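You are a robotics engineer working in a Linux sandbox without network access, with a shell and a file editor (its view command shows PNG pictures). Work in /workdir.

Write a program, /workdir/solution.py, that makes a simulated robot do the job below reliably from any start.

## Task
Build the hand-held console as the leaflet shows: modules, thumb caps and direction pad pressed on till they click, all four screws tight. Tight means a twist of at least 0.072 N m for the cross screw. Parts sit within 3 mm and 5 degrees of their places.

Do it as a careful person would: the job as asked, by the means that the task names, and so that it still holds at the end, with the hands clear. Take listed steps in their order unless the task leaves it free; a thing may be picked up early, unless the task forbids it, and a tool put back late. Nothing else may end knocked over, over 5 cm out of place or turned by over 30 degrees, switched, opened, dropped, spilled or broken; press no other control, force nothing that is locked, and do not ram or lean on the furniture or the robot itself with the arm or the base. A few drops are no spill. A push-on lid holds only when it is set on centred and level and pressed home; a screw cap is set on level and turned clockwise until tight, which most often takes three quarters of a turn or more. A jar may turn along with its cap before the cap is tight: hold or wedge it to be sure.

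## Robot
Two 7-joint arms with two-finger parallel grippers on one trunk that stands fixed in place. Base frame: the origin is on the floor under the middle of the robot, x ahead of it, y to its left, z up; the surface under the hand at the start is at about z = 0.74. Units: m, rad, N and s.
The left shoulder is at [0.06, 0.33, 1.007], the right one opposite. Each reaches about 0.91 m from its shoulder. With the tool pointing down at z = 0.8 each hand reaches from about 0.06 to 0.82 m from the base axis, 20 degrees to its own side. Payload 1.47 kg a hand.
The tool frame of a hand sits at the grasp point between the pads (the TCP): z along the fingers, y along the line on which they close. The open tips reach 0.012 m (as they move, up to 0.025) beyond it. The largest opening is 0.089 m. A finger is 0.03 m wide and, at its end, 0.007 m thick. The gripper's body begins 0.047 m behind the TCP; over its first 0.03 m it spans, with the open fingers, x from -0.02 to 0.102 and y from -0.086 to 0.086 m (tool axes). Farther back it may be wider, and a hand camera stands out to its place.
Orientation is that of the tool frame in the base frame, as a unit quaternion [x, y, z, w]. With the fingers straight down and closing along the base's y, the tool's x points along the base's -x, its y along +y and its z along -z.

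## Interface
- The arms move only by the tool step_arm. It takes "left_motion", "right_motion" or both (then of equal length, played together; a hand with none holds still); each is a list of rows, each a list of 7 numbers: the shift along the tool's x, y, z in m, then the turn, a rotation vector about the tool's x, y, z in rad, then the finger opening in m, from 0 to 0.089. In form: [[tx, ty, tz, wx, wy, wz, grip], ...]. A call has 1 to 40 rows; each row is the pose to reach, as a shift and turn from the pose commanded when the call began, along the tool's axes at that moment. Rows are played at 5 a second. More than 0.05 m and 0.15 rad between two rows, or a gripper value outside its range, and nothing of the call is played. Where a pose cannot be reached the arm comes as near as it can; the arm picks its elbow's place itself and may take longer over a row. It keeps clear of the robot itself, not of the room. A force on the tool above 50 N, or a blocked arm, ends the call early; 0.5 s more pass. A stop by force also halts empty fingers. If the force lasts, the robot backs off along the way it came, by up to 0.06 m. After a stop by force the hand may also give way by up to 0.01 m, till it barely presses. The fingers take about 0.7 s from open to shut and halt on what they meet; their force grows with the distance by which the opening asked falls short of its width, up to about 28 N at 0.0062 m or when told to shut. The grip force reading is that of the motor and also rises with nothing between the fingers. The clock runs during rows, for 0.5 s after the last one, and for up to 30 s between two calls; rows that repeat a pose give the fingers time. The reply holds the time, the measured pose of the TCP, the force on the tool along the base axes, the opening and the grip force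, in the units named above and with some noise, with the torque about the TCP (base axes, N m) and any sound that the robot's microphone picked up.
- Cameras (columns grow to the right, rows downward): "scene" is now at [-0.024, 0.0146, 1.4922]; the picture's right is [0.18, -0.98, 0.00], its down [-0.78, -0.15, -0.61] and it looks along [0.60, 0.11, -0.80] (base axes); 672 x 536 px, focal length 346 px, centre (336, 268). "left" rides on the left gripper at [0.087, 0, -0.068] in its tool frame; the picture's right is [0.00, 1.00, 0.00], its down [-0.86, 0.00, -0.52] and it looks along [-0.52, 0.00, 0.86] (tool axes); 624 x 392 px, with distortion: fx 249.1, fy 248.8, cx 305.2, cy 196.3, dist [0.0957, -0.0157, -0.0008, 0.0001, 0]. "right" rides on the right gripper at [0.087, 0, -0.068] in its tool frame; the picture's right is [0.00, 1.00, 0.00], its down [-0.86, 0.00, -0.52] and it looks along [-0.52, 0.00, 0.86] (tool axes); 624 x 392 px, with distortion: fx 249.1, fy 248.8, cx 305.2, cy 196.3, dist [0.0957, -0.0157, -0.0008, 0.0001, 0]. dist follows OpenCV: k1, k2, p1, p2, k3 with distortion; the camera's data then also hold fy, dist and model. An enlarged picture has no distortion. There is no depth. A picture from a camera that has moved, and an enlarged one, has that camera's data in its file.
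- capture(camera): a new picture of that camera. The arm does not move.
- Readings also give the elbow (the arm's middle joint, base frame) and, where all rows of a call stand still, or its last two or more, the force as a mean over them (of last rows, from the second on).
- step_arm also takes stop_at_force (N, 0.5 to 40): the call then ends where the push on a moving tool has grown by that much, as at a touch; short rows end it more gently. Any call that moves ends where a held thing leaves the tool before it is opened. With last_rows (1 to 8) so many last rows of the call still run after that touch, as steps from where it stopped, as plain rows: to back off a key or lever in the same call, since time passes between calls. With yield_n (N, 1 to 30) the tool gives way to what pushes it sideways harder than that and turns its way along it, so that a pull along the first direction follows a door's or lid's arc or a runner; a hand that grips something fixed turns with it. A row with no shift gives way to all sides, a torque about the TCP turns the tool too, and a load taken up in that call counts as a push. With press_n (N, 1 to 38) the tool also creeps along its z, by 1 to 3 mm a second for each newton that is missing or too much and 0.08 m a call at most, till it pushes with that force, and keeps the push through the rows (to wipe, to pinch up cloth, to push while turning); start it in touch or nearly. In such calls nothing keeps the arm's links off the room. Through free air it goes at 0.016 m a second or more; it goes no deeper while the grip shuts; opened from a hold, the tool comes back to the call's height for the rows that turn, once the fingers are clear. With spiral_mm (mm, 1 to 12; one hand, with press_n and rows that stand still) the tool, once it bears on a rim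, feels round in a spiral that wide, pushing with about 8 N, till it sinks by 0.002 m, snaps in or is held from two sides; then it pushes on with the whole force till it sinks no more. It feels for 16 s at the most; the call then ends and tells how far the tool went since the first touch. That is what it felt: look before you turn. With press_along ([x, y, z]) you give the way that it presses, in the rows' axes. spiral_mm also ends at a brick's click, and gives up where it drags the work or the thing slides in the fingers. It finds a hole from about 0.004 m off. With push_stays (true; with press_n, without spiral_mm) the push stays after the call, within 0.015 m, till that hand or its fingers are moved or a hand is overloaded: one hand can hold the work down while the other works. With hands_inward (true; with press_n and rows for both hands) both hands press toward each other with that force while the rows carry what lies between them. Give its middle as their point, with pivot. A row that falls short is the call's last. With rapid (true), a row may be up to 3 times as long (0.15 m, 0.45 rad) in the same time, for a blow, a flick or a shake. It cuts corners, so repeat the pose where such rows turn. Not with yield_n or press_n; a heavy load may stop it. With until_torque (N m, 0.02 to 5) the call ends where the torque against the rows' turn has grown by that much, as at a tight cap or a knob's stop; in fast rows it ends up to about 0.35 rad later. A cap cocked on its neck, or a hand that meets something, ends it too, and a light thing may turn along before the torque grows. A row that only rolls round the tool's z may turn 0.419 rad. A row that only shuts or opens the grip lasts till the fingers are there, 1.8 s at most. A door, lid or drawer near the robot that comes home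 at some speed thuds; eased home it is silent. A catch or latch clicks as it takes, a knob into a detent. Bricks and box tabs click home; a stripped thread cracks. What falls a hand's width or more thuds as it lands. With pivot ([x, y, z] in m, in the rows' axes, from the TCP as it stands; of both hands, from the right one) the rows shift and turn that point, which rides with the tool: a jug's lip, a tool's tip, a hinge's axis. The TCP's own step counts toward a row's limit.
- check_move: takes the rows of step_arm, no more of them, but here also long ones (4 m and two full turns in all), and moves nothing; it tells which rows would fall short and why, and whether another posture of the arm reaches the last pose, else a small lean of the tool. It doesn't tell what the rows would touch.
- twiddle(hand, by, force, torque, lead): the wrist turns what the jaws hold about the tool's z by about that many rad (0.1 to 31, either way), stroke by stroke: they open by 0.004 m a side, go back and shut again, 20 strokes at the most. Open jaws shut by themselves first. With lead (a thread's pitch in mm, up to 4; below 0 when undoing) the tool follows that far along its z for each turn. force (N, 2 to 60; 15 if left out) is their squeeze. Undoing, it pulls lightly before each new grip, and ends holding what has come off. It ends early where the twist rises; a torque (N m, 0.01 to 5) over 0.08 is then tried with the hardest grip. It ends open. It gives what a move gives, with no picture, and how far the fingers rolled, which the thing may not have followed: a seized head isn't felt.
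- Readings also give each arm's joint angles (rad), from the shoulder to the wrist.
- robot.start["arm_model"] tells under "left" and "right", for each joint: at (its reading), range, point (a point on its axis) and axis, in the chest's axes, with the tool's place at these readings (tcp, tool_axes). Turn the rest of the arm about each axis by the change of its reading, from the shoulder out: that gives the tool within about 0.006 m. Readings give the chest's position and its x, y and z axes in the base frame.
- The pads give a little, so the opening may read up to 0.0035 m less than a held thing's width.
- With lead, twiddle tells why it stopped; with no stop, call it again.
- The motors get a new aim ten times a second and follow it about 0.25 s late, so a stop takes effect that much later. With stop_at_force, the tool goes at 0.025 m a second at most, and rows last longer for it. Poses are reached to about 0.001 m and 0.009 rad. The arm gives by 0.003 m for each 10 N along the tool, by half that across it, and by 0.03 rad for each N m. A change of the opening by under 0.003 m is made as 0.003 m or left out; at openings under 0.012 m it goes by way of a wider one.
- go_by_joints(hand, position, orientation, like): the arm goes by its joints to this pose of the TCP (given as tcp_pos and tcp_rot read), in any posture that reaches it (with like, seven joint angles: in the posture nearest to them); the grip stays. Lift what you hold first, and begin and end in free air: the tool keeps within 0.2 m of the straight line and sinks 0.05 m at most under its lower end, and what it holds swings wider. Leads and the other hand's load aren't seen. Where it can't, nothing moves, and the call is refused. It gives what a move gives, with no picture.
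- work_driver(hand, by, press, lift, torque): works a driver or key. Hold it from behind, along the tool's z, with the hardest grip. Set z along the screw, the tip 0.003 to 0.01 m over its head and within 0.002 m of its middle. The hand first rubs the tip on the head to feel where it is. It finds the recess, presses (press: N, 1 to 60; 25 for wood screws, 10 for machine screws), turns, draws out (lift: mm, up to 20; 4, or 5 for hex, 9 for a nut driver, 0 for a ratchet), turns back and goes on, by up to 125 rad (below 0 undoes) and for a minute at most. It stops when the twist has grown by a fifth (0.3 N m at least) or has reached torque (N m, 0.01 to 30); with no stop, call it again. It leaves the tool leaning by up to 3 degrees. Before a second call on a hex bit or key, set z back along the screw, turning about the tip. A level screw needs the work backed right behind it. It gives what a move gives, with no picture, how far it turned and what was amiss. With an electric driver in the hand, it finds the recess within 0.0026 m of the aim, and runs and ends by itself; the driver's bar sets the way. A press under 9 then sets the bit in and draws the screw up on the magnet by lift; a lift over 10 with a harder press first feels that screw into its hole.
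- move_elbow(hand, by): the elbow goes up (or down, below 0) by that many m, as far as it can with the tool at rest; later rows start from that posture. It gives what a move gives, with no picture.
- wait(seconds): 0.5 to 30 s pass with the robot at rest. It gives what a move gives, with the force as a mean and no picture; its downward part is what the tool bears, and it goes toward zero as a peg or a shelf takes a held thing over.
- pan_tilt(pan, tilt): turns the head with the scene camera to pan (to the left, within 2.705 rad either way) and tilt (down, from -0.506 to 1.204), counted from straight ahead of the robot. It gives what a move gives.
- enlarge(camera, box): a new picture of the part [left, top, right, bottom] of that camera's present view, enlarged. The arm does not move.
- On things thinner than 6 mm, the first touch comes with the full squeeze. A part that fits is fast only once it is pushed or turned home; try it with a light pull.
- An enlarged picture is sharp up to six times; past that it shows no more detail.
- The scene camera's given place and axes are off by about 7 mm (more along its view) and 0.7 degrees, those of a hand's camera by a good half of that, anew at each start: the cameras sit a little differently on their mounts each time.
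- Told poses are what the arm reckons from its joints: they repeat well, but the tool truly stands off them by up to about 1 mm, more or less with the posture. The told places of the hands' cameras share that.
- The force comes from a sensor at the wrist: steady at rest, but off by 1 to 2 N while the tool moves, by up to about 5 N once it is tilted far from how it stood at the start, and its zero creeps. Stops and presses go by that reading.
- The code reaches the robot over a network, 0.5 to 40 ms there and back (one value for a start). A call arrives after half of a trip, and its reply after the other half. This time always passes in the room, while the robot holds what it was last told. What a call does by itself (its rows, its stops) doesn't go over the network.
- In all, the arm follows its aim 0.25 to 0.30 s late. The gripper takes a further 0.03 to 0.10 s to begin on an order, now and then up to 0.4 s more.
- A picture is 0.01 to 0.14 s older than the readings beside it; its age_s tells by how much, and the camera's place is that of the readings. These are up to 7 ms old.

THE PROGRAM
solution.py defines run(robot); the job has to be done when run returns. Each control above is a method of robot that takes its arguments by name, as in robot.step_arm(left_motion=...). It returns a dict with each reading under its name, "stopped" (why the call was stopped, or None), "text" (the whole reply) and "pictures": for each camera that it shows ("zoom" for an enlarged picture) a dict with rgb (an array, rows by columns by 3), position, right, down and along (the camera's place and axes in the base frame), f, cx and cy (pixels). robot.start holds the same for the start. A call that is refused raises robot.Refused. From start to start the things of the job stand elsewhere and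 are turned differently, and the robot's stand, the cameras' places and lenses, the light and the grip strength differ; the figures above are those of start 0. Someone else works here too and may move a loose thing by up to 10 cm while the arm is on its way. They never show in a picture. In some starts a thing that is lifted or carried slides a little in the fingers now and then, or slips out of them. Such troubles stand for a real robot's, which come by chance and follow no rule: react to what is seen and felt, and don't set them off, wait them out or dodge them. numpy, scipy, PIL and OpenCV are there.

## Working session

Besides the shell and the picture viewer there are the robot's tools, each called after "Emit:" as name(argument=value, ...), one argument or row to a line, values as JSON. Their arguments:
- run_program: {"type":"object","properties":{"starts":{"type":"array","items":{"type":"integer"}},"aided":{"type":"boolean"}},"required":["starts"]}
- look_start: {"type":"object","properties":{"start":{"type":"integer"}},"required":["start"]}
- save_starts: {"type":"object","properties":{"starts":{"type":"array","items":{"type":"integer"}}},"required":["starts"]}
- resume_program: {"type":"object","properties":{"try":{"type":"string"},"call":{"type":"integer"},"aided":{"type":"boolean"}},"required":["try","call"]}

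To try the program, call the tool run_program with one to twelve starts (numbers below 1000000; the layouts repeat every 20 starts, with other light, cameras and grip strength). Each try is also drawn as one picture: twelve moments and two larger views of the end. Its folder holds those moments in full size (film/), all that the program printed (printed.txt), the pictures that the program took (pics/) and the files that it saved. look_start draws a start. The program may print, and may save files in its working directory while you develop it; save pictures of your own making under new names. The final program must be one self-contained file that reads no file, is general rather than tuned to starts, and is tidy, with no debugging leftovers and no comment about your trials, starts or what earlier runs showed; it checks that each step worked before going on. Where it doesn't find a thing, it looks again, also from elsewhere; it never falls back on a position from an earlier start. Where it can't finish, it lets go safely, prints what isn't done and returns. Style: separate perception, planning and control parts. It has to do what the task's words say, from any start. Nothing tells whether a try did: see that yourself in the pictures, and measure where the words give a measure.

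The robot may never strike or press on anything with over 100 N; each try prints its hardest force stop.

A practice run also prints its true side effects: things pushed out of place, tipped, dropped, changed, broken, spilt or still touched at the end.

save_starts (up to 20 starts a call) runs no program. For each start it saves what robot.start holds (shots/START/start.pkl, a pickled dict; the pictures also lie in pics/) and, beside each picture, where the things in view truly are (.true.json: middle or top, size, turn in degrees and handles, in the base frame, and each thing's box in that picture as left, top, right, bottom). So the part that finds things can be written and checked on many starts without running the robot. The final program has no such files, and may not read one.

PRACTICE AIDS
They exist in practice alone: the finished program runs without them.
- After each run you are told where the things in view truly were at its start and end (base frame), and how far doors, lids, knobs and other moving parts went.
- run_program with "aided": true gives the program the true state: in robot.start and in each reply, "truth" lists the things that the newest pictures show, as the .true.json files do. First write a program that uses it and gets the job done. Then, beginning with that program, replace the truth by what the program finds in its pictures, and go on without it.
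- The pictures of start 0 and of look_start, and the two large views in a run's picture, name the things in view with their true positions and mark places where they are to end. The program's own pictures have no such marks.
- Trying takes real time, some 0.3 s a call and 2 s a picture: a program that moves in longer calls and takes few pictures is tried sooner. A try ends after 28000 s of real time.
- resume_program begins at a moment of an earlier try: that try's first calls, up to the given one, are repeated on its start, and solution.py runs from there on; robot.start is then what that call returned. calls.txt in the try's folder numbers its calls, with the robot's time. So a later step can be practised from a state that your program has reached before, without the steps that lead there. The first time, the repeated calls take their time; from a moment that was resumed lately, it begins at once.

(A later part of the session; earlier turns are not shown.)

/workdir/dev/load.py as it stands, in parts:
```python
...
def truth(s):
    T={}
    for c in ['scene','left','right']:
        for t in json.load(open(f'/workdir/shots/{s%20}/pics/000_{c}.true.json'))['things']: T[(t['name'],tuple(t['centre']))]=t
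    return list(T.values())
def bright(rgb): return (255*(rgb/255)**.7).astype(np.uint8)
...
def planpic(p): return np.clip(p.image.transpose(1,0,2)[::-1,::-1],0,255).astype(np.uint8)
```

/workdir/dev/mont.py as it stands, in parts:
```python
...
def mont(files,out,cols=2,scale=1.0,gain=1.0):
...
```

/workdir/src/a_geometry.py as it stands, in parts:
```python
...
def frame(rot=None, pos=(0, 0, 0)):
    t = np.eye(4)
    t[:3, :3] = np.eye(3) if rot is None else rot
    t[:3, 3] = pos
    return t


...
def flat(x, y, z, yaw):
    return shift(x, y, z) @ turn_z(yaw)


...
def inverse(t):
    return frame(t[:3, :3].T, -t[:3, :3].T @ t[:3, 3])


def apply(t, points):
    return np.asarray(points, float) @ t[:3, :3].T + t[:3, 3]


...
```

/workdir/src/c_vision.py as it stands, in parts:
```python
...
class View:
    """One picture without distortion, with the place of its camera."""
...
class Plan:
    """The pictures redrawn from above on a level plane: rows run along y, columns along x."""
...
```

```bash
cd /workdir; cat dev/lib0.py dev/load.py dev/mont.py dev/t3.py dev/e1.py
```

```text
import numpy as np, cv2, time, pickle, os
from scipy.spatial.transform import Rotation as Rot
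np.set_printoptions(precision=4,suppress=True,linewidth=200)
def rod(a,t):
    K=np.array([[0,-a[2],a[1]],[a[2],0,-a[0]],[-a[1],a[0],0]]);return np.eye(3)+np.sin(t)*K+(1-np.cos(t))*K@K
def Rz(a): return rod([0,0,1],a)
def Ry(a): return rod([0,1,0],a)
def Rx(a): return rod([1,0,0],a)
DOWN=np.diag([1.,-1,-1])
CAM_AT=np.array([0.087,0,-0.068]); CAM_TILT=np.arctan2(0.5175,0.8557)
class Kin:
    def __init__(s,m,chest):
        s.ax=[np.array(a)/np.linalg.norm(a) for a in m['axis']]; s.pt=np.array(m['point'])+chest; s.at=np.array(m['at']); s.lim=np.array(m['range'])
        s.tcp=np.array(m['tcp'])+chest; s.R0=Rot.from_matrix(np.array(m['tool_axes']).T).as_matrix(); s.sg=np.sign(s.ax[0][2])
    def fk(s,q):
        R=np.eye(3);p=np.zeros(3);P=[];A=[]
        for i in range(7):
            c=s.pt[i];P.append(R@c+p);A.append(R@s.ax[i])
            Ri=rod(s.ax[i],q[i]-s.at[i]); p=p+R@(c-Ri@c); R=R@Ri
        return R@s.tcp+p,R@s.R0,np.array(P),np.array(A)
    def ik(s,p,R):
        w=p-0.247*R[:,2]-s.pt[0]; az=np.arctan2(w[1],w[0])
        q=np.array([s.sg*az,0.3,0,1.5,0,1.3,0.])
        R1=s.fk(q)[1]; d=R1.T@R; q[6]=-np.arctan2(d[1,0]-d[0,1],d[0,0]+d[1,1])*np.sign(-s.fk(q)[3][6]@R1[:,2])
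        for it in range(60):
            p1,R1,P,A=s.fk(q); e=np.r_[p-p1,0.3*Rot.from_matrix(R@R1.T).as_rotvec(),-0.01*q[2]]
            J=np.vstack([np.cross(A,p1-P).T,0.3*A.T,0.01*np.eye(7)[2]])
            dq=np.linalg.solve(J.T@J+1e-5*np.eye(7),J.T@e); dq*=min(1,0.4/np.abs(dq).max()); q+=dq
            q[6]=(q[6]+np.pi)%(2*np.pi)-np.pi; q[3]=max(q[3],0.0)
            if np.abs(dq).max()<1e-4:break
        return q,np.linalg.norm(e[:6])
class Arm:
    def __init__(s,robot,side):
        s.r=robot; s.side=side; s.take(robot.start); s.grip=0.089
        s.k=Kin(robot.start['arm_model'][side],np.array(robot.start['chest position']))
    def take(s,o):
        s.o=o; s.p=np.array(o[s.side+'_tcp_pos']); s.R=Rot.from_quat(o[s.side+'_tcp_rot']).as_matrix(); s.q=np.array(o[s.side+'_joint angles'])
        s.w=o[s.side+'_grip_width']; s.f=np.array(o[s.side+'_force'])
    def rows(s,p,R,step=0.04,turn=0.14):
        d=s.R.T@(np.array(p)-s.p); w=Rot.from_matrix(s.R.T@R).as_rotvec()
        n=int(max(1,np.ceil(np.linalg.norm(d)/step),np.ceil(np.linalg.norm(w)/turn)))
        return [[*map(float,d*k/n),*map(float,w*k/n),s.grip] for k in range(1,n+1)]
    def step(s,rows,**k):
        o=s.r.step_arm(**{s.side+'_motion':rows},**k); s.take(o); return o
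    def move(s,p,R=None,step=0.04,turn=0.14,**k):
        R=s.R if R is None else R
        rows=s.rows(p,R,step,turn)
        return s.step(rows[:40],**k)
    def go(s,p,R):
        p=np.array(p,float);q,e=s.k.ik(p,R);t=s.o['time']
        try: o=s.r.go_by_joints(hand=s.side,position=p.tolist(),orientation=Rot.from_matrix(R).as_quat().tolist(),like=np.clip(q,*s.k.lim.T).tolist()); s.take(o)
        except s.r.Refused as x: print('refused',x,q,e); return
        print('go',s.side,round(o['time']-t,1),'e%.4f'%e,q.round(2),(s.q-q).round(2),(s.p-p)*1000,o['stopped'])
    def look(s,pt,dist,yaw=0,tilt=0):
        R=Rz(yaw)@DOWN@Ry(CAM_TILT-tilt)
        cam=np.array(pt)-dist*(R@[-0.5175,0,0.8557])
        s.go(cam-R@CAM_AT,R)
    def shot(a,z,du=0,dv=0):
        return a.r.enlarge(camera=a.side,box=[305+du-312/z,196+dv-196/z,305+du+312/z,196+dv+196/z])['pictures']['zoom']
import sys,pickle,glob,time,json;sys.path.insert(0,'/workdir/dev')
for _f in sorted(glob.glob('/workdir/src/*.py')): exec(compile(open(_f).read(),_f,'exec'))
from mont import mont
np.set_printoptions(precision=2,suppress=True,linewidth=200)
def truth(s):
    T={}
    for c in ['scene','left','right']:
        for t in json.load(open(f'/workdir/shots/{s%20}/pics/000_{c}.true.json'))['things']: T[(t['name'],tuple(t['centre']))]=t
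    return list(T.values())
def bright(rgb): return (255*(rgb/255)**.7).astype(np.uint8)
def overlay(shape,pose,v,im=None,col=(255,0,255)):
    im=bright(v.rgb) if im is None else im
    P=edge_matches(shape,pose,v,.0005)
    for u,w in zip(v.project(P[0])[0],P[3]): cv2.circle(im,(int(u[0]*8),int(u[1]*8)),8,col if w>0 else (255,255,0),-1,cv2.LINE_AA,3)
    return im
def fmt(X): return '(%.1f %.1f %.1f yaw %.1f tilt %.1f)'%(*(X[:3,3]*1e3),np.degrees(yaw_of(X)),np.degrees(tilt_of(X)))
def planpic(p): return np.clip(p.image.transpose(1,0,2)[::-1,::-1],0,255).astype(np.uint8)
import sys,glob
from PIL import Image
def mont(files,out,cols=2,scale=1.0,gain=1.0):
    ims=[Image.open(f).convert('RGB') if isinstance(f,str) else Image.fromarray(f) for f in files]
    w=int(max(i.width for i in ims)*scale);h=int(max(i.height for i in ims)*scale)
    M=Image.new('RGB',(w*cols,h*((len(ims)+cols-1)//cols)))
    for k,i in enumerate(ims):
        if scale!=1: i=i.resize((int(i.width*scale),int(i.height*scale)),Image.LANCZOS)
        if gain!=1: i=i.point(lambda v:int(255*(v/255)**(1/gain)))
        M.paste(i,((k%cols)*w,(k//cols)*h))
    M.save(out)
if __name__=='__main__':
    mont(sys.argv[4:],'/workdir/pics/m.png',int(sys.argv[1]),float(sys.argv[2]),float(sys.argv[3]))
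exec(open('/workdir/dev/load.py').read())
NAMES={'beige back shell':BACK,'green main board':BOARD,'teal front shell':FRONT,'black screen':SCREEN,'silver flat battery':BATTERY,'round speaker':SPEAKER,'blue processor module':PROCESSOR,'red amplifier module':AMPLIFIER,'black thumb cap':CAP,'orange direction pad':PAD,'cross screw':LYING_SCREW}
ims=[]
for s in map(int,sys.argv[1:]):
    D=pickle.load(open(f'dev/surveys/{s}.pkl','rb'));V=[View(d) for d in D[1:]];t=time.time()
    S=Survey(V,.74);L=S.leaflet();T=truth(s);out=[]
    allowed=S.plan.points[...,0]<L[0,3]
    for n,sh in NAMES.items():
        C=S.candidates(sh,allowed);tr=[x for x in T if x['name']==n];o=[]
        for r,X in C[:len(tr)+2]:
            k=min(tr,key=lambda x:np.hypot(*(X[:2,3]-x['centre'][:2])));d=np.hypot(*(X[:2,3]-k['centre'][:2]))
            dy=np.degrees(wrap(yaw_of(X)-np.radians(k['yaw']),sh.period)) if sh.period and sh is not LYING_SCREW else 0
            o.append(('%.2f'%r)+('' if d<.025 else 'X')+('' if abs(dy)<5 or d>.025 else '/y%d'%dy)+('/t%d'%np.degrees(tilt_of(X)) if sh is BOARD else ''))
        out.append(n.split()[-2 if 'module' in n or 'shell' in n else -1][:5]+' '+','.join(o))
    print(s,'%.0fs'%(time.time()-t),'L%.3f,%.3f'%tuple(L[:2,3]),' | '.join(out))
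    im=planpic(S.plan);m=S.bare.T[::-1,::-1];im[m]=im[m]*.5+[0,0,100];ims.append(im)
mont(ims[:2],'pics/m.png',2,.6)
import sys
def run(robot):
    sys.stdout=open('log.txt','w')
    L=Arm(robot,'left'); R=Arm(robot,'right')
    R.go([0.2,-0.68,1.0],Rz(-1.2)@DOWN);L.go([0.2,0.68,1.0],Rz(1.2)@DOWN)
    robot.pan_tilt(pan=0.1,tilt=0.88)
    v=robot.capture(camera='scene')['pictures']['scene'];D=[v]
    P=np.array([[x,y,0.74] for x in(0.2,0.92) for y in(-0.5,0.7)])-v['position']
    u=P@v['right']/(P@v['along'])*v['f']+v['cx'];w=P@v['down']/(P@v['along'])*v['f']+v['cy']
    x0,x1,y0,y1=max(u.min(),0),min(u.max(),672),max(w.min()-10,0),min(w.max(),536)
    z=1150/v['f'];W,H=672/z,536/z
    for y in np.linspace(y0,y1-H,int(np.ceil((y1-y0)/H*1.03))):
        for x in np.linspace(x0,x1-W,int(np.ceil((x1-x0)/W*1.03))):
            D.append(robot.enlarge(camera='scene',box=[x,y,x+W,y+H])['pictures']['zoom'])
    pickle.dump(D,open('survey.pkl','wb'));sys.stdout.flush();sys.stdout=sys.__stdout__
```

View /workdir/start0/pics/000_scene.png

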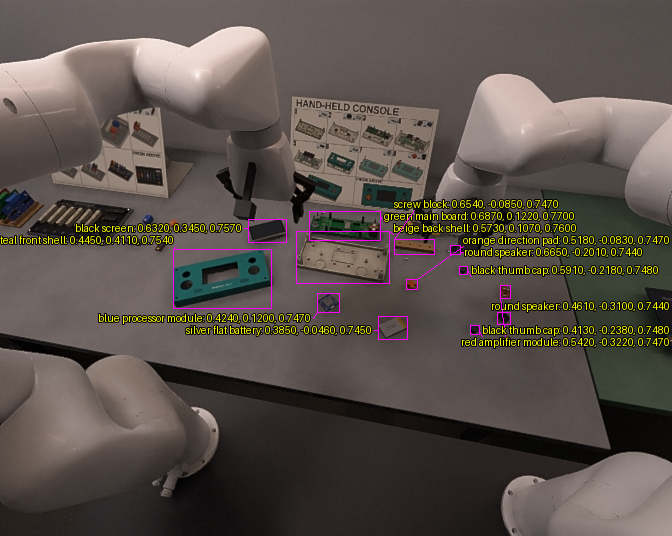

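```bash
cd /workdir; ls runs runs/*/ | head -80; ls pics | head -50; python3 -c "
import json
for t in json.load(open('shots/0/pics/000_scene.true.json'))['things']: print({k:v for k,v in t.items() if k!='box'})
"
```

```text
runs:
002_start0
003_start0
004_start0
005_start0
006_start0
007_start10
007_start15
007_start18
007_start3
007_start4
007_start5
007_start7
007_start9

runs/002_start0/:
calls.txt
film
film.png
pics
printed.txt
solution.py

runs/003_start0/:
calls.txt
film
film.png
pics
printed.txt
solution.py

runs/004_start0/:
calls.txt
film
film.png
pics
printed.txt
solution.py

runs/005_start0/:
calls.txt
film
film.png
pics
printed.txt
solution.py

runs/006_start0/:
calls.txt
film
film.png
log.txt
pics
printed.txt
solution.py
views.pkl

runs/007_start10/:
calls.txt
film
film.png
log.txt
pics
printed.txt
solution.py
survey.pkl

runs/007_start15/:
calls.txt
film
film.png
log.txt
pics
printed.txt
solution.py
survey.pkl

runs/007_start18/:
calls.txt
film
leaf.png
m.png
{'name': 'beige back shell', 'centre': [0.573, 0.107, 0.76], 'size': [0.24, 0.11, 0.04], 'yaw': -92.0, 'tilt': 0, 'foot_top_z': [0.74, 0.78]}
{'name': 'silver flat battery', 'centre': [0.385, -0.046, 0.745], 'size': [0.06, 0.036, 0.009], 'yaw': 127.0, 'tilt': 0, 'foot_top_z': [0.74, 0.749]}
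{'name': 'green main board', 'centre': [0.687, 0.122, 0.77], 'size': [0.204, 0.064, 0.033], 'yaw': -90.0, 'tilt': 0, 'foot_top_z': [0.754, 0.787]}
{'name': 'black screen', 'centre': [0.632, 0.345, 0.757], 'size': [0.1, 0.058, 0.006], 'yaw': -59.0, 'tilt': 0, 'foot_top_z': [0.754, 0.76]}
{'name': 'teal front shell', 'centre': [0.445, 0.411, 0.754], 'size': [0.24, 0.11, 0.029], 'yaw': -63.0, 'tilt': 0, 'foot_top_z': [0.74, 0.769]}
{'name': 'round speaker', 'centre': [0.665, -0.201, 0.744], 'size': [0.028, 0.028, 0.009], 'yaw': 134.0, 'tilt': 0, 'foot_top_z': [0.74, 0.749]}
{'name': 'round speaker', 'centre': [0.461, -0.31, 0.744], 'size': [0.028, 0.028, 0.009], 'yaw': 36.0, 'tilt': 0, 'foot_top_z': [0.74, 0.749]}
{'name': 'blue processor module', 'centre': [0.424, 0.12, 0.747], 'size': [0.04, 0.04, 0.015], 'yaw': -41.0, 'tilt': 0, 'foot_top_z': [0.74, 0.755]}
{'name': 'red amplifier module', 'centre': [0.542, -0.322, 0.747], 'size': [0.024, 0.034, 0.015], 'yaw': -96.0, 'tilt': 0, 'foot_top_z': [0.74, 0.755]}
{'name': 'black thumb cap', 'centre': [0.591, -0.218, 0.748], 'size': [0.019, 0.019, 0.016], 'yaw': -160.0, 'tilt': 0, 'foot_top_z': [0.74, 0.756]}
{'name': 'black thumb cap', 'centre': [0.413, -0.238, 0.748], 'size': [0.019, 0.019, 0.016], 'yaw': -40.0, 'tilt': 0, 'foot_top_z': [0.74, 0.756]}
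{'name': 'orange direction pad', 'centre': [0.518, -0.083, 0.747], 'size': [0.027, 0.027, 0.014], 'yaw': 12.0, 'tilt': 0, 'foot_top_z': [0.74, 0.754]}
{'name': 'cross screw', 'centre': [0.656, -0.18, 0.744], 'size': [0.009, 0.009, 0.012], 'yaw': 110.0, 'tilt': 72, 'foot_top_z': [0.736, 0.751]}
{'name': 'cross screw', 'centre': [0.765, -0.036, 0.744], 'size': [0.009, 0.009, 0.012], 'yaw': -73.0, 'tilt': 71, 'foot_top_z': [0.737, 0.75]}
{'name': 'cross screw', 'centre': [0.606, -0.064, 0.744], 'size': [0.009, 0.009, 0.012], 'yaw': 72.0, 'tilt': 71, 'foot_top_z': [0.737, 0.75]}
{'name': 'screw block', 'centre': [0.654, -0.085, 0.747], 'size': [0.11, 0.024, 0.014], 'yaw': -90.0, 'tilt': 0, 'foot_top_z': [0.74, 0.754]}
```

View /workdir/pics/leaf.png

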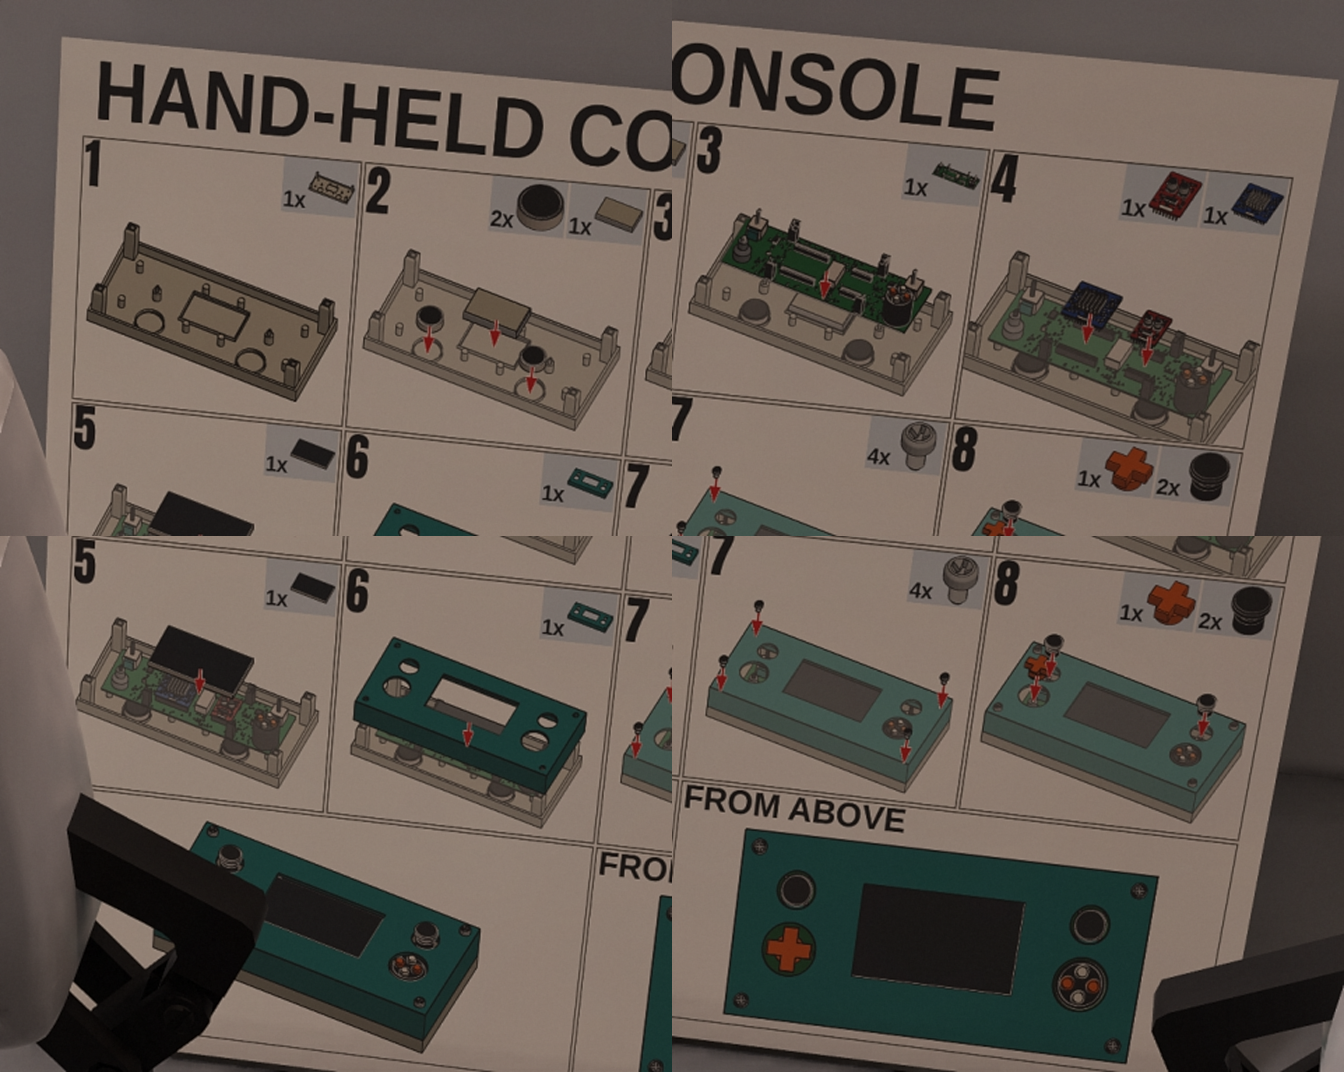

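```bash
cd /workdir; cat > dev/x1.py <<'E'
exec(open('/workdir/dev/load.py').read())
D=pickle.load(open('dev/views0.pkl','rb'))
seen={}
for d in D:
    seen.setdefault(d['tag'],[]).append(d)
print({k:len(v) for k,v in seen.items()})
ims=[bright(seen[k][0]['rgb']) for k in ['back','board','front','speaker','cap','pad','proc','amp','screw']]
mont(ims,'pics/m.png',3,.75)
E
python3 dev/x1.py; cat runs/007_start3/printed.txt | cut -c1-400 | head -20; head -30 runs/006_start0/calls.txt | cut -c1-250
```

```text
{'back': 33, 'board': 18, 'front': 18, 'screen': 4, 'proc': 6, 'amp': 6, 'speaker': 6, 'cap': 6, 'pad': 6, 'battery': 6, 'screw': 6}
1 3.3 s go_by_joints
2 8.1 s go_by_joints
3 8.1 s enlarge
4 8.1 s enlarge
5 8.2 s enlarge
6 9.9 s go_by_joints
7 9.9 s enlarge
8 10.0 s enlarge
9 10.0 s enlarge
10 12.3 s go_by_joints
11 12.3 s enlarge
12 12.4 s enlarge
13 12.4 s enlarge
14 14.6 s go_by_joints
15 14.6 s enlarge
16 14.6 s enlarge
17 14.7 s enlarge
18 19.8 s go_by_joints
19 19.8 s enlarge
20 19.9 s enlarge
21 19.9 s enlarge
22 21.9 s go_by_joints
23 21.9 s enlarge
24 22.0 s enlarge
25 22.0 s enlarge
26 26.1 s go_by_joints
27 26.1 s enlarge
28 26.2 s enlarge
29 26.2 s enlarge
30 27.8 s go_by_joints
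```

View /workdir/pics/m.png

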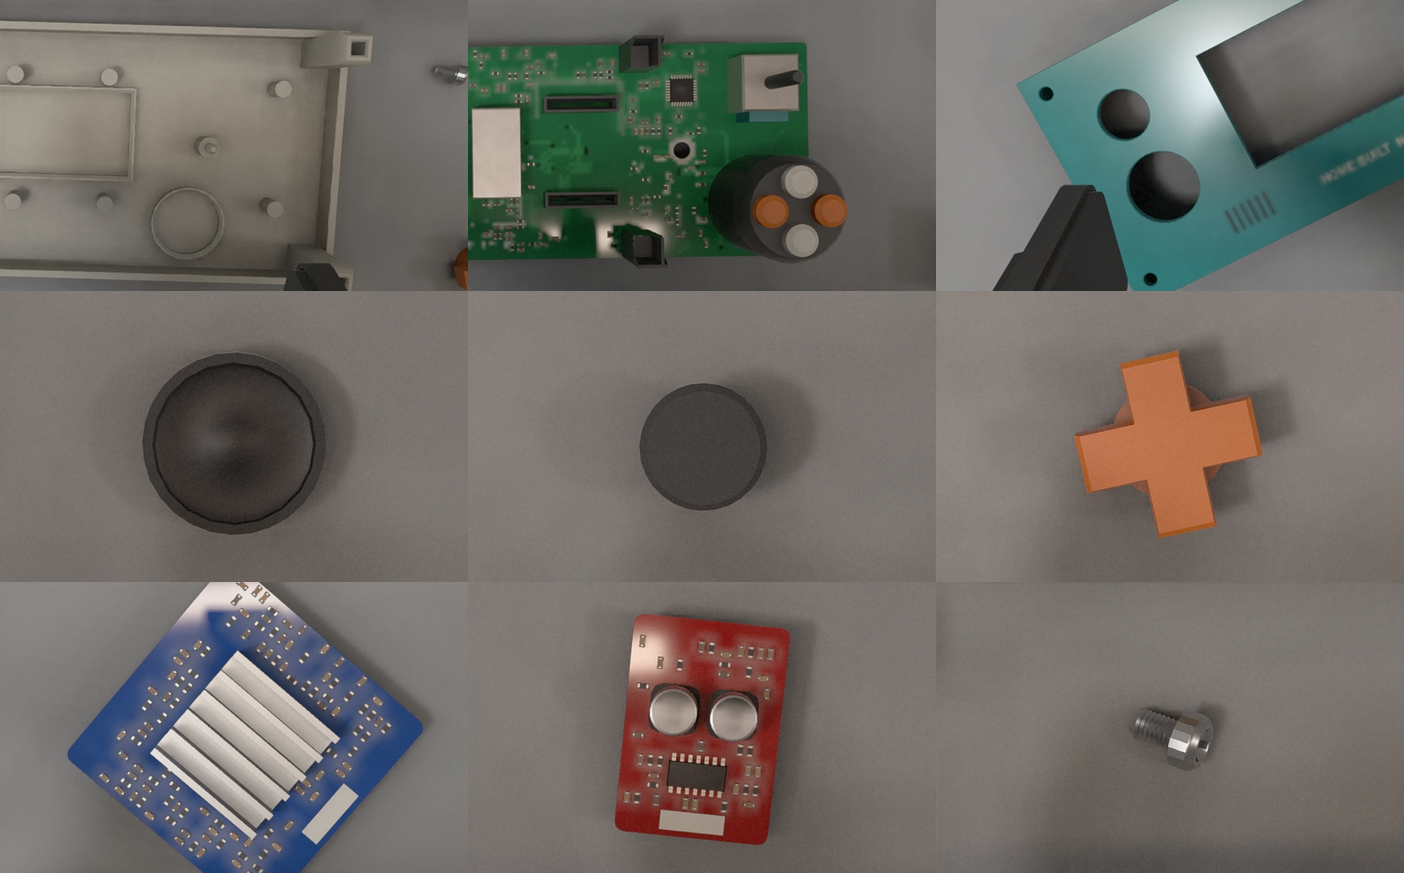

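```bash
cd /workdir; cat > dev/x2.py <<'E'
exec(open('/workdir/dev/load.py').read())
im=np.full((4*330,5*400,3),255,np.uint8)
col={'beige':(150,130,60),'green':(0,150,0),'teal':(0,160,160),'black':(0,0,0),'silver':(150,150,150),'round':(90,0,120),'blue':(0,0,255),'red':(255,0,0),'orange':(255,140,0),'cross':(255,0,255)}
names=set()
for s in range(20):
    ox,oy=(s%5)*400+220,(s//5)*330+325
    px=lambda p:(int(ox-p[1]*330),int(oy-(p[0]-.05)*330))
    for side in(-1,1): 
        for a in np.linspace(-1.5,1.5,80):
            p=(0.06+.71*np.cos(a),side*.33+.71*np.sin(a))
            if -.52<p[1]<.65: cv2.circle(im,px(p),1,(200,200,255),-1)
    for t in truth(s):
        names.add(t['name'])
        c=t['centre'];z=t['size'];X=flat(c[0],c[1],0,np.radians(t.get('yaw',0)))
        P=apply(X,[(a*z[0]/2,b*z[1]/2,0) for a,b in((-1,-1),(1,-1),(1,1),(-1,1))])
        k=col.get(t['name'].split()[0],(180,180,100))
        cv2.polylines(im,[np.array([px(p) for p in P])],True,k,1,cv2.LINE_AA)
        if z[0]>.15: cv2.line(im,px(c),px(apply(X,[0,.03,0])),k,1)
    cv2.putText(im,str(s),(ox-200,oy-290),0,.7,(0,0,0),2)
    cv2.line(im,px((.3,.6)),px((.3,-.5)),(220,220,220))
print(names)
cv2.imwrite('pics/m.png',im[...,::-1])
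E
python3 dev/x2.py; python3 -c "
import pickle
d=pickle.load(open('shots/0/start.pkl','rb'));print(d['arm_model']['left']);print(d['text'][:600]);print({k:(v if k!='rgb' else 0) for k,v in d['pictures']['left'].items()})"
```

```text
{'black screen', 'black thumb cap', 'round speaker', 'blue processor module', 'green main board', 'silver flat battery', 'screw block', 'red amplifier module', 'cross screw', 'teal front shell', 'beige back shell', 'orange direction pad'}
{'at': [0.65206, -0.39479, -0.27541, 2.1581, -0.10629, 1.36537, -2.72359], 'range': [[-3.05433, 3.05433], [-2.02458, 2.05949], [-3.05433, 3.05433], [-0.05236, 3.15905], [-3.05433, 3.05433], [-1.65806, 3.10669], [-3.05433, 3.05433]], 'point': [[0.06, 0.33, 0.0], [0.06, 0.33, 0.0], [-0.0296, 0.3984, 0.2705], [0.0161, 0.3814, 0.2899], [0.3402, 0.2463, 0.2957], [0.3402, 0.2463, 0.2957], [0.4097, 0.2153, 0.1987]], 'axis': [[0.0, 0.0, -1.0], [0.6068, 0.7949, 0.0], [0.3058, -0.2334, -0.9231], [0.3844, 0.9172, -0.1046], [-0.8945, 0.3981, 0.2033], [0.4064, 0.9137, -0.0007], [-0.0003, 0.0008, 1.0]], 'slides': [False, False, False, False, False, False, False], 'tcp': [0.4097, 0.2152, 0.0489], 'tool_axes': [[-1.0, 0.0005, -0.0003], [0.0005, 1.0, -0.0008], [0.0003, -0.0008, -1.0]]}
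time: 0.0
left_tcp_pos: [0.4099, 0.215, 1.0558]
left_tcp_rot: [0.0, 1.0, 0.0, 0.0]
left_force: [0.0, 0.0, 0.0]
left_moment: [0.0, 0.0, 0.0]
left_grip_width: 0.0889
left_grasp_force: 0.0
left_joint angles: [0.653, -0.394, -0.276, 2.157, -0.106, 1.365, -2.724]
left_elbow: [0.0159, 0.3809, 1.2969]
right_tcp_pos: [0.4463, -0.1198, 1.0096]
right_tcp_rot: [-0.002, 1.0, -0.001, 0.001]
right_force: [0.0, 0.0, 0.0]
right_moment: [0.0, 0.0, 0.0]
right_grip_width: 0.0889
right_grasp_force: 0.1
right_joint angles: [0.7, -0.126, -0.19, 2.054, -0.028, 1.211, -2.625]
right_elbow: [0.077, -0.3279, 1.304]
ches
{'position': array([0.324 , 0.2147, 1.1238]), 'right': array([9.e-04, 1.e+00, 0.e+00]), 'down': array([ 8.557e-01, -8.000e-04,  5.175e-01]), 'along': array([ 5.175e-01, -5.000e-04, -8.557e-01]), 'f': 249.1, 'cx': 305.2, 'cy': 196.3, 'fy': 248.8, 'dist': array([ 0.0957, -0.0157, -0.0008,  0.0001,  0.    ]), 'model': 'radial', 'age_s': 0.049, 'rgb': 0}
```

View /workdir/pics/m.png

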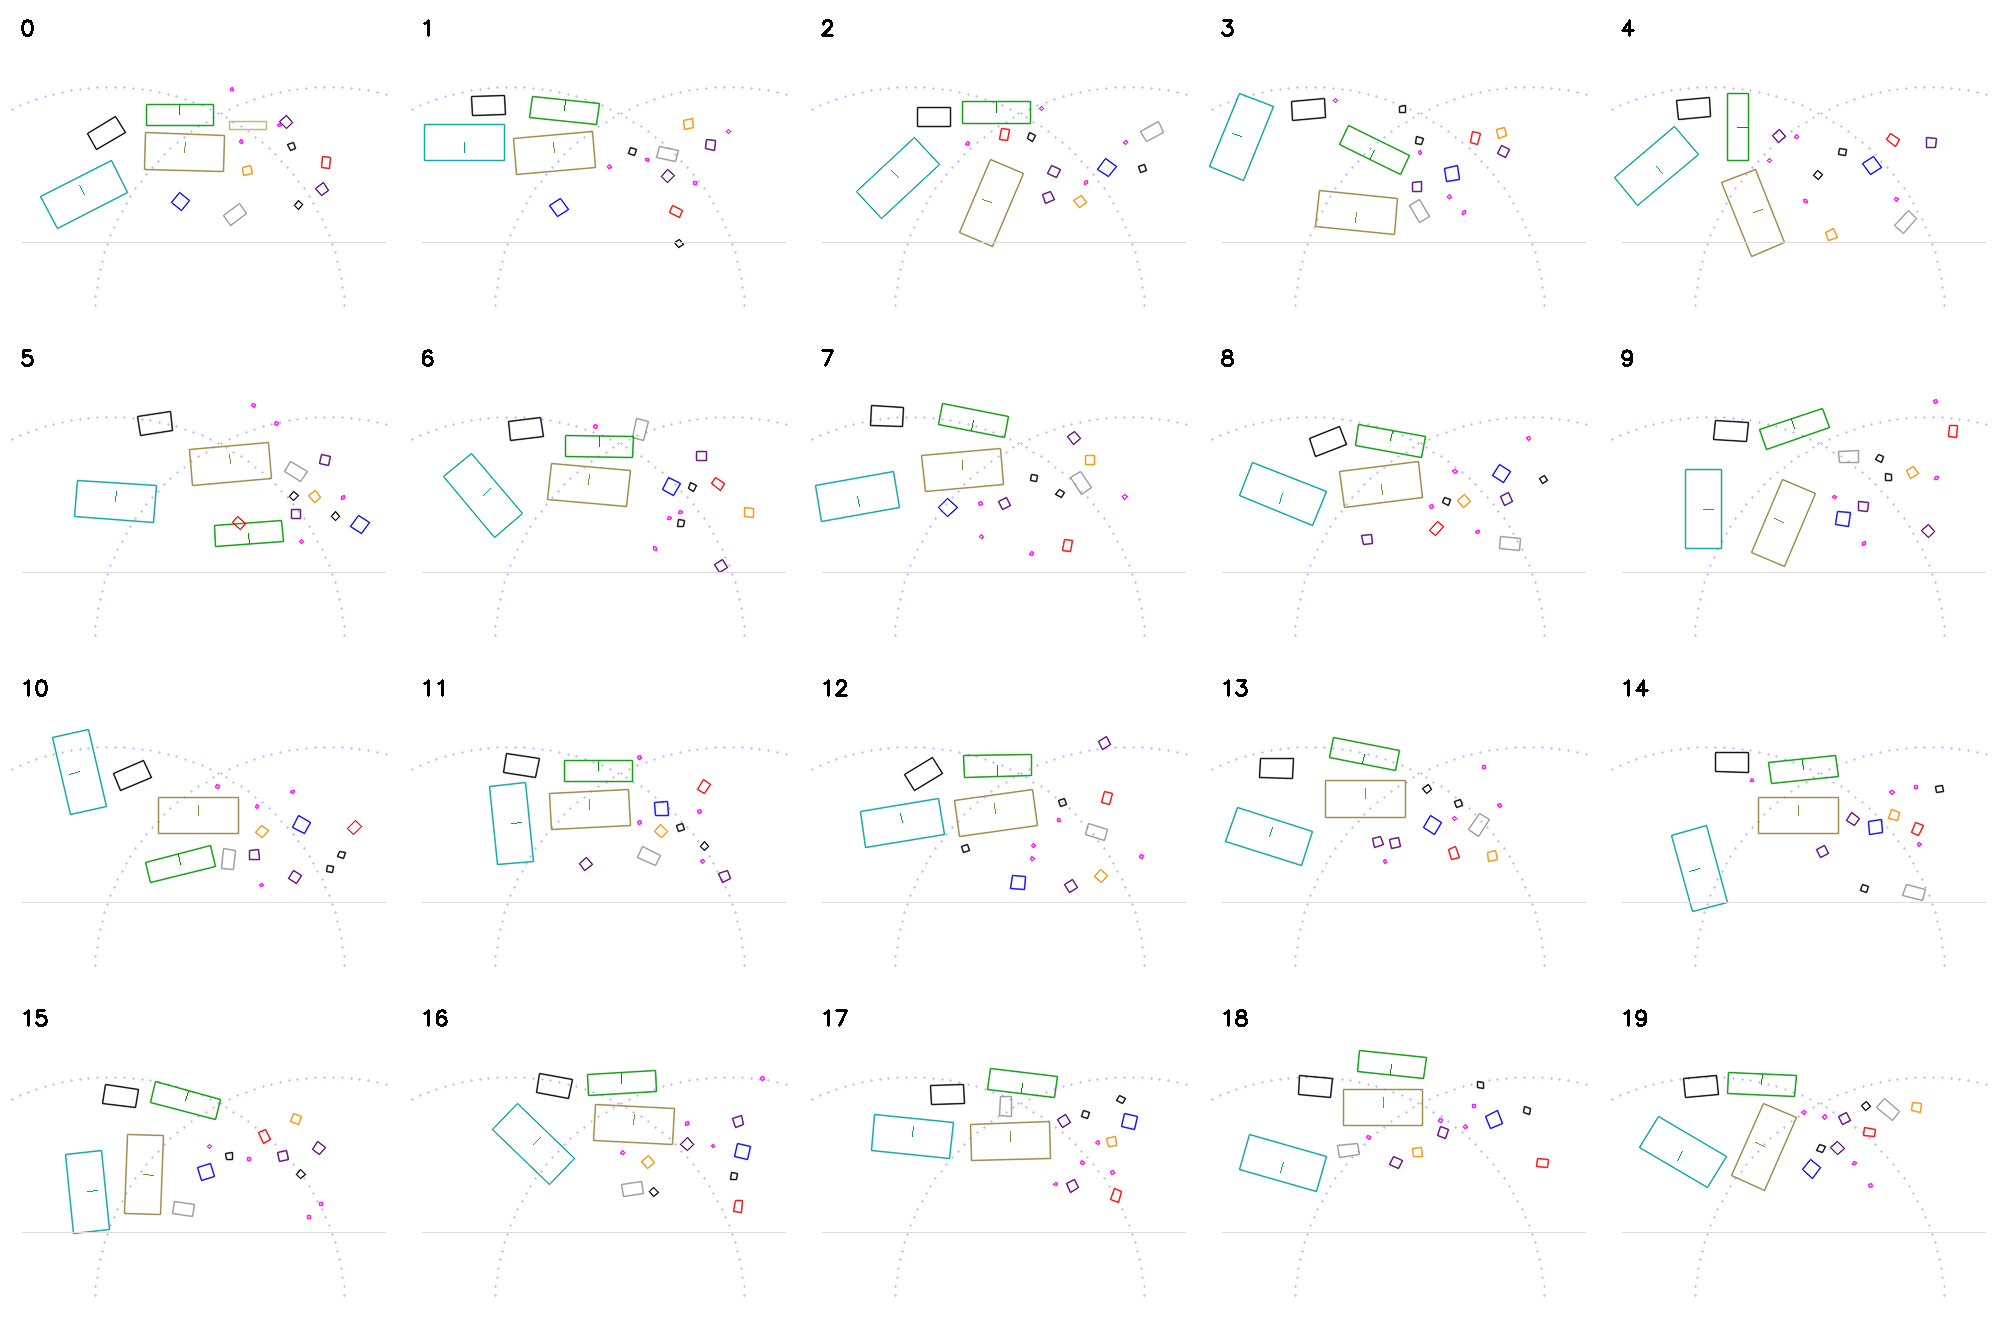

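```bash
cd /workdir; cat > dev/x3.py <<'E'
exec(open('/workdir/dev/load.py').read())
np.set_printoptions(precision=4)
for s in range(0,20,3):
    d=pickle.load(open(f'shots/{s}/start.pkl','rb'))
    for side in('left','right'):
        p=d['pictures'][side];T=frame(Rotation.from_quat(d[side+'_tcp_rot']).as_matrix(),d[side+'_tcp_pos'])
        C=inverse(T)@frame(np.c_[p['right'],p['down'],p['along']],p['position'])
        print(s,side,C[:3,3],C[:3,2],p['f'],p['cx'],p['cy'],p['rgb'].shape,p.get('dist'),d['chest position'],T[:3,3])
    p=d['pictures']['scene'];print('   scene',p['position'],p['f'],p['rgb'].shape)
D=pickle.load(open('dev/views0.pkl','rb'))
ims=[bright(d['rgb']) for d in D if d['tag']=='screen']
for s,c in((7,(.70,.37)),(3,(.6,.1))):
    V=[View(d) for d in pickle.load(open(f'dev/surveys/{s}.pkl','rb'))[1:]]
    ims.append(planpic(Plan(V,(.55,-.3),(.85,.5),.745,.00075))[:,:1066][:388,(0 if s==7 else 300):][:,:624].copy())
mont(ims,'pics/m.png',3,.75)
E
python3 dev/x3.py
```

```text
0 left [ 0.0859 -0.0003 -0.068 ] [-0.5175 -0.0005  0.8557] 249.1 305.2 196.3 (392, 624, 3) [ 0.0957 -0.0157 -0.0008  0.0001  0.    ] [0.0, 0.0, 1.0071] [0.4099 0.215  1.0558]
0 right [ 0.087  -0.0009 -0.067 ] [-0.5166  0.0009  0.8562] 249.1 305.2 196.3 (392, 624, 3) [ 0.0957 -0.0157 -0.0008  0.0001  0.    ] [0.0, 0.0, 1.0071] [ 0.4463 -0.1198  1.0096]
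   scene [-0.024   0.0146  1.4922] 346.3 (536, 672, 3)
3 left [ 0.0868 -0.0014 -0.0682] [-0.5177 -0.0011  0.8556] 249.1 305.2 196.3 (392, 624, 3) [ 0.0957 -0.0157 -0.0008  0.0001  0.    ] [-0.0, 0.0, 1.0069] [0.4733 0.2478 1.012 ]
3 right [ 0.0877  0.0003 -0.0667] [-0.5185 -0.0021  0.8551] 249.1 305.2 196.3 (392, 624, 3) [ 0.0957 -0.0157 -0.0008  0.0001  0.    ] [-0.0, 0.0, 1.0069] [ 0.4428 -0.1346  0.9885]
   scene [-0.0246  0.0047  1.4899] 259.0 (536, 672, 3)
6 left [ 0.0873  0.0006 -0.0677] [-0.5174 -0.0005  0.8557] 249.1 305.2 196.3 (392, 624, 3) [ 0.0957 -0.0157 -0.0008  0.0001  0.    ] [0.0, 0.0001, 1.0071] [0.4393 0.1452 0.998 ]
6 right [ 0.0862  0.0005 -0.0673] [-0.5183 -0.0004  0.8553] 249.1 305.2 196.3 (392, 624, 3) [ 0.0957 -0.0157 -0.0008  0.0001  0.    ] [0.0, 0.0001, 1.0071] [ 0.4098 -0.2153  1.0707]
   scene [-0.0241  0.0055  1.4904] 261.8 (536, 672, 3)
9 left [ 0.0879 -0.0002 -0.0681] [-0.5173  0.001   0.8558] 249.1 305.2 196.3 (392, 624, 3) [ 0.0957 -0.0157 -0.0008  0.0001  0.    ] [0.0, -0.0001, 1.0071] [0.5125 0.1712 0.9825]
9 right [ 0.0866  0.001  -0.0669] [-0.5174  0.      0.8558] 249.1 305.2 196.3 (392, 624, 3) [ 0.0957 -0.0157 -0.0008  0.0001  0.    ] [0.0, -0.0001, 1.0071] [ 0.3999 -0.2327  1.0716]
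   scene [-0.0248  0.0107  1.4902] 282.2 (536, 672, 3)
12 left [ 0.086   0.0007 -0.0677] [-0.5174  0.0004  0.8558] 249.1 305.2 196.3 (392, 624, 3) [ 0.0957 -0.0157 -0.0008  0.0001  0.    ] [-0.0, 0.0, 1.007] [0.4272 0.1779 1.0086]
12 right [ 0.0864 -0.0004 -0.0671] [-0.5161 -0.0006  0.8565] 249.1 305.2 196.3 (392, 624, 3) [ 0.0957 -0.0157 -0.0008  0.0001  0.    ] [-0.0, 0.0, 1.007] [ 0.4318 -0.1672  1.0502]
   scene [-0.0226  0.0032  1.4922] 316.9 (536, 672, 3)
15 left [ 0.0878  0.0004 -0.0678] [-0.5166 -0.0002  0.8562] 249.1 305.2 196.3 (392, 624, 3) [ 0.0957 -0.0157 -0.0008  0.0001  0.    ] [-0.0, -0.0001, 1.007] [0.3678 0.1347 1.0841]
15 right [ 0.0865  0.0008 -0.0669] [-0.5174 -0.0002  0.8557] 249.1 305.2 196.3 (392, 624, 3) [ 0.0957 -0.0157 -0.0008  0.0001  0.    ] [-0.0, -0.0001, 1.007] [ 0.4406 -0.1404  1.0132]
   scene [-0.0235  0.0082  1.4916] 299.8 (536, 672, 3)
18 left [ 0.0871  0.0011 -0.0679] [-0.517   0.0012  0.856 ] 249.1 305.2 196.3 (392, 624, 3) [ 0.0957 -0.0157 -0.0008  0.0001  0.    ] [0.0002, 0.0, 1.007] [0.488  0.2152 0.9911]
18 right [ 0.0859  0.0006 -0.0672] [-0.5158  0.0007  0.8567] 249.1 305.2 196.3 (392, 624, 3) [ 0.0957 -0.0157 -0.0008  0.0001  0.    ] [0.0002, 0.0, 1.007] [ 0.4424 -0.136   1.0417]
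   scene [-0.0201  0.008   1.4959] 269.5 (536, 672, 3)
```

View /workdir/pics/m.png

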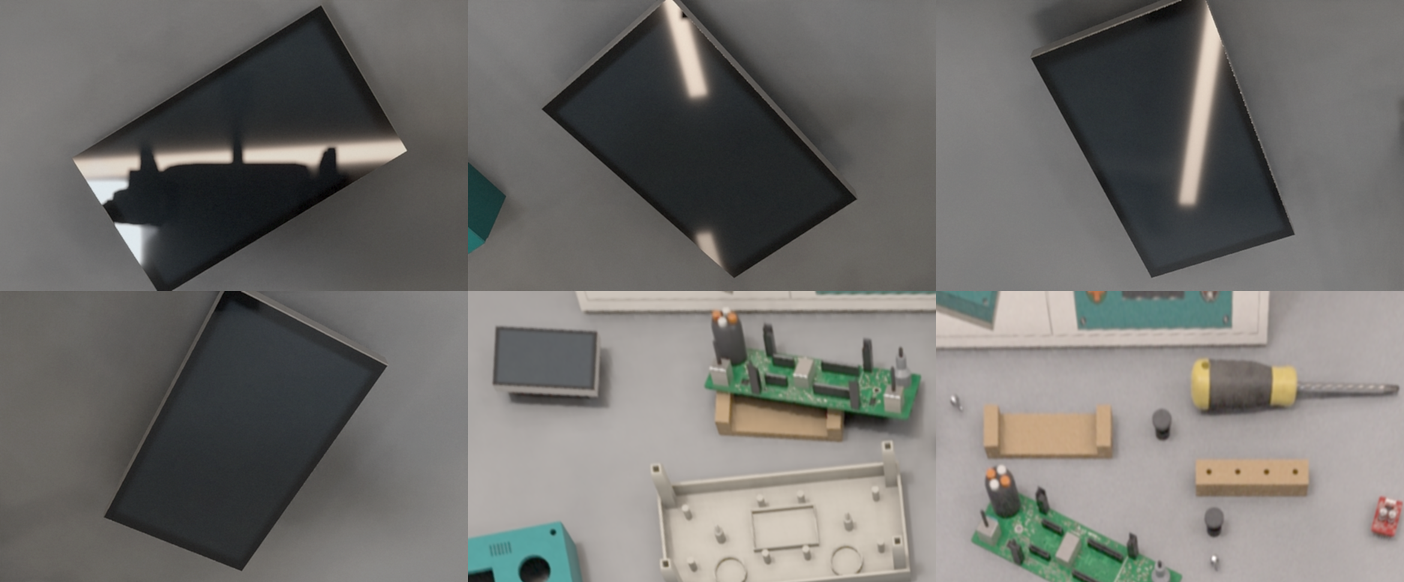

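```bash
cd /workdir; cat > dev/x4.py <<'E'
exec(open('/workdir/dev/load.py').read())
np.set_printoptions(precision=2)
D=pickle.load(open('dev/views0.pkl','rb'))
last=None
for p in D[::4]:
    T=frame(p['R'],p['p'])
    W=frame(np.c_[p['right'],p['down'],p['along']],p['position'])
    C=inverse(T)@W
    print(p['tag'],p['side'],'tool',(C[:3,3]-[.087,0,-.068])*1e3,'base',T[:3,:3]@(C[:3,3]-[.087,0,-.068])*1e3,(C[:3,2]-[-.5175,0,.8557])*1e3,p['q'])
E
python3 dev/x4.py
```

```text
back left tool [0.43 1.03 0.48] base [ 0.59 -1.03 -0.25] [ 0.78 -2.1   0.41] [ 0.49  0.12 -0.04  2.27 -0.51  0.39  0.89]
back left tool [ 0.31  0.82 -0.03] base [ 0.31 -0.82  0.  ] [-0.27 -0.68 -0.12] [0.36 0.62 0.   1.4  0.04 1.22 0.35]
back left tool [-0.85  1.25  0.12] base [ 1.09 -1.05 -0.12] [ 0.78 -2.46  0.46] [ 0.36  0.35 -0.02  1.82  0.01  0.97  1.73]
back left tool [ 0.34 -0.65  0.14] base [ 0.7  -0.22 -0.14] [-0.55 -0.99 -0.36] [ 0.42  0.44  0.05  1.68 -0.03  1.02 -0.91]
back left tool [-0.85 -1.39  0.16] base [ 1.45 -0.75 -0.12] [-1.11  0.1  -0.63] [ 0.47  0.28  0.03  1.94 -0.07  0.9  -2.06]
board left tool [0.2  0.75 0.32] base [ 0.34 -0.76 -0.17] [ 0.83 -2.06  0.48] [ 0.36  0.38 -0.02  2.02 -0.64  0.27  0.91]
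board left tool [ 0.61 -0.35  0.42] base [ 0.69 -0.43 -0.12] [-0.9  -1.39 -0.55] [ 0.2   0.47  0.03  1.79  0.52  0.62 -1.16]
board left tool [-1.35  0.09  0.37] base [ 1.24 -0.64 -0.16] [-1.15  0.13 -0.73] [ 0.34  0.5  -0.05  1.69  0.09  0.8   2.84]
board left tool [-1.07  0.8   0.15] base [ 0.72 -1.09 -0.31] [ 1.56 -0.02  0.87] [ 0.36  0.8   0.    1.13 -0.15  1.26  1.91]
front left tool [0.58 0.6  0.46] base [ 0.72 -0.6  -0.16] [-0.21 -1.4  -0.21] [-0.24 -0.5   0.02  2.88  0.33  0.34 -0.51]
front left tool [0.51 0.93 0.27] base [ 0.48 -0.93 -0.33] [ 0.24 -0.62  0.15] [-0.19  0.08  0.02  2.15 -0.03  1.02 -0.15]
front left tool [-1.21  1.    0.05] base [ 0.78 -1.36 -0.04] [-0.44  0.48 -0.26] [-0.26 -0.11 -0.04  2.37  0.    0.88  1.11]
front left tool [ 0.3  -0.57  0.06] base [ 0.62 -0.2  -0.06] [-0.88 -0.61 -0.59] [-0.02 -0.16 -0.09  2.43 -0.03  0.87 -1.48]
front left tool [-0.92 -1.1  -0.11] base [ 1.35 -0.47  0.16] [-0.54 -0.03 -0.38] [-0.17 -0.34  0.01  2.62 -0.02  0.81 -2.74]
screen left tool [ 0.49 -0.82  0.15] base [ 0.89 -0.34 -0.15] [0.69 0.02 0.46] [ 0.    0.44  0.02  1.71 -0.01  0.99 -1.37]
proc left tool [-1.15  1.17 -0.01] base [ 0.95 -1.33  0.01] [1.18 0.74 0.67] [ 0.56  0.07 -0.04  2.42  0.01  0.65  1.92]
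amp right tool [-1.17  0.64  0.83] base [-0.71 -0.64 -1.25] [ 0.15 -1.19  0.11] [-0.06  0.07  0.01  2.67 -0.32 -0.04  0.28]
amp right tool [0.22 0.65 1.24] base [-0.6  -0.32 -1.24] [-1.95 -0.53 -1.16] [ 0.04  0.25 -0.03  2.18  0.02  0.72  1.4 ]
speaker right tool [-0.9  -0.4   1.06] base [-0.55 -0.82 -1.05] [-0.32  0.3  -0.24] [-0.04  0.03  0.09  2.48 -0.01  0.64 -1.34]
cap right tool [-1.35  0.81  0.97] base [-0.81 -0.81 -1.45] [ 0.79 -1.63  0.4 ] [ 0.09 -0.27  0.02  2.96 -1.14  0.05  1.24]
cap right tool [0.08 0.81 1.26] base [-0.78 -0.2  -1.26] [-0.11  0.84 -0.09] [ 0.1  -0.1   0.15  2.61  0.04  0.63  1.62]
pad right tool [-1.28 -0.21  1.18] base [-0.43 -1.24 -1.17] [ 0.49 -1.19  0.33] [ 0.5   0.36 -0.    2.01 -0.01  0.78 -0.9 ]
battery right tool [-1.22  0.72  1.14] base [-0.61 -0.73 -1.55] [ 0.06 -1.03 -0.04] [ 0.75 -0.01  0.07  2.63 -1.    0.38  1.72]
battery right tool [-0.22  0.55  0.78] base [-0.58  0.13 -0.78] [ 1.28 -0.62  0.77] [ 0.78  0.11 -0.07  2.38  0.02  0.65  2.1 ]
screw right tool [-1.28 -0.21  1.28] base [-0.43 -1.24 -1.27] [ 0.99 -0.06  0.62] [ 0.44  0.62  0.02  1.6  -0.02  0.93 -0.93]
back right tool [-1.44 -0.02  0.59] base [-0.74 -0.74 -1.15] [-0.07 -1.   -0.01] [ 0.67  0.42  0.03  1.88  0.09  0.4  -0.18]
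back right tool [-1.47  0.39  0.92] base [-0.68 -1.25 -1.05] [ 2.2  -1.01  1.24] [ 0.71  0.82 -0.01  1.09  0.02  1.14 -0.1 ]
back right tool [-1.24 -0.99  1.03] base [-0.13 -1.51 -1.13] [1.88 0.29 1.13] [ 0.72  0.81 -0.02  1.09  0.11  1.24 -1.52]
back right tool [ 0.54 -0.15  0.84] base [-0.17 -0.48 -0.87] [-0.89 -0.24 -0.55] [ 0.7   0.58 -0.03  1.5   0.04  1.02  2.87]
```

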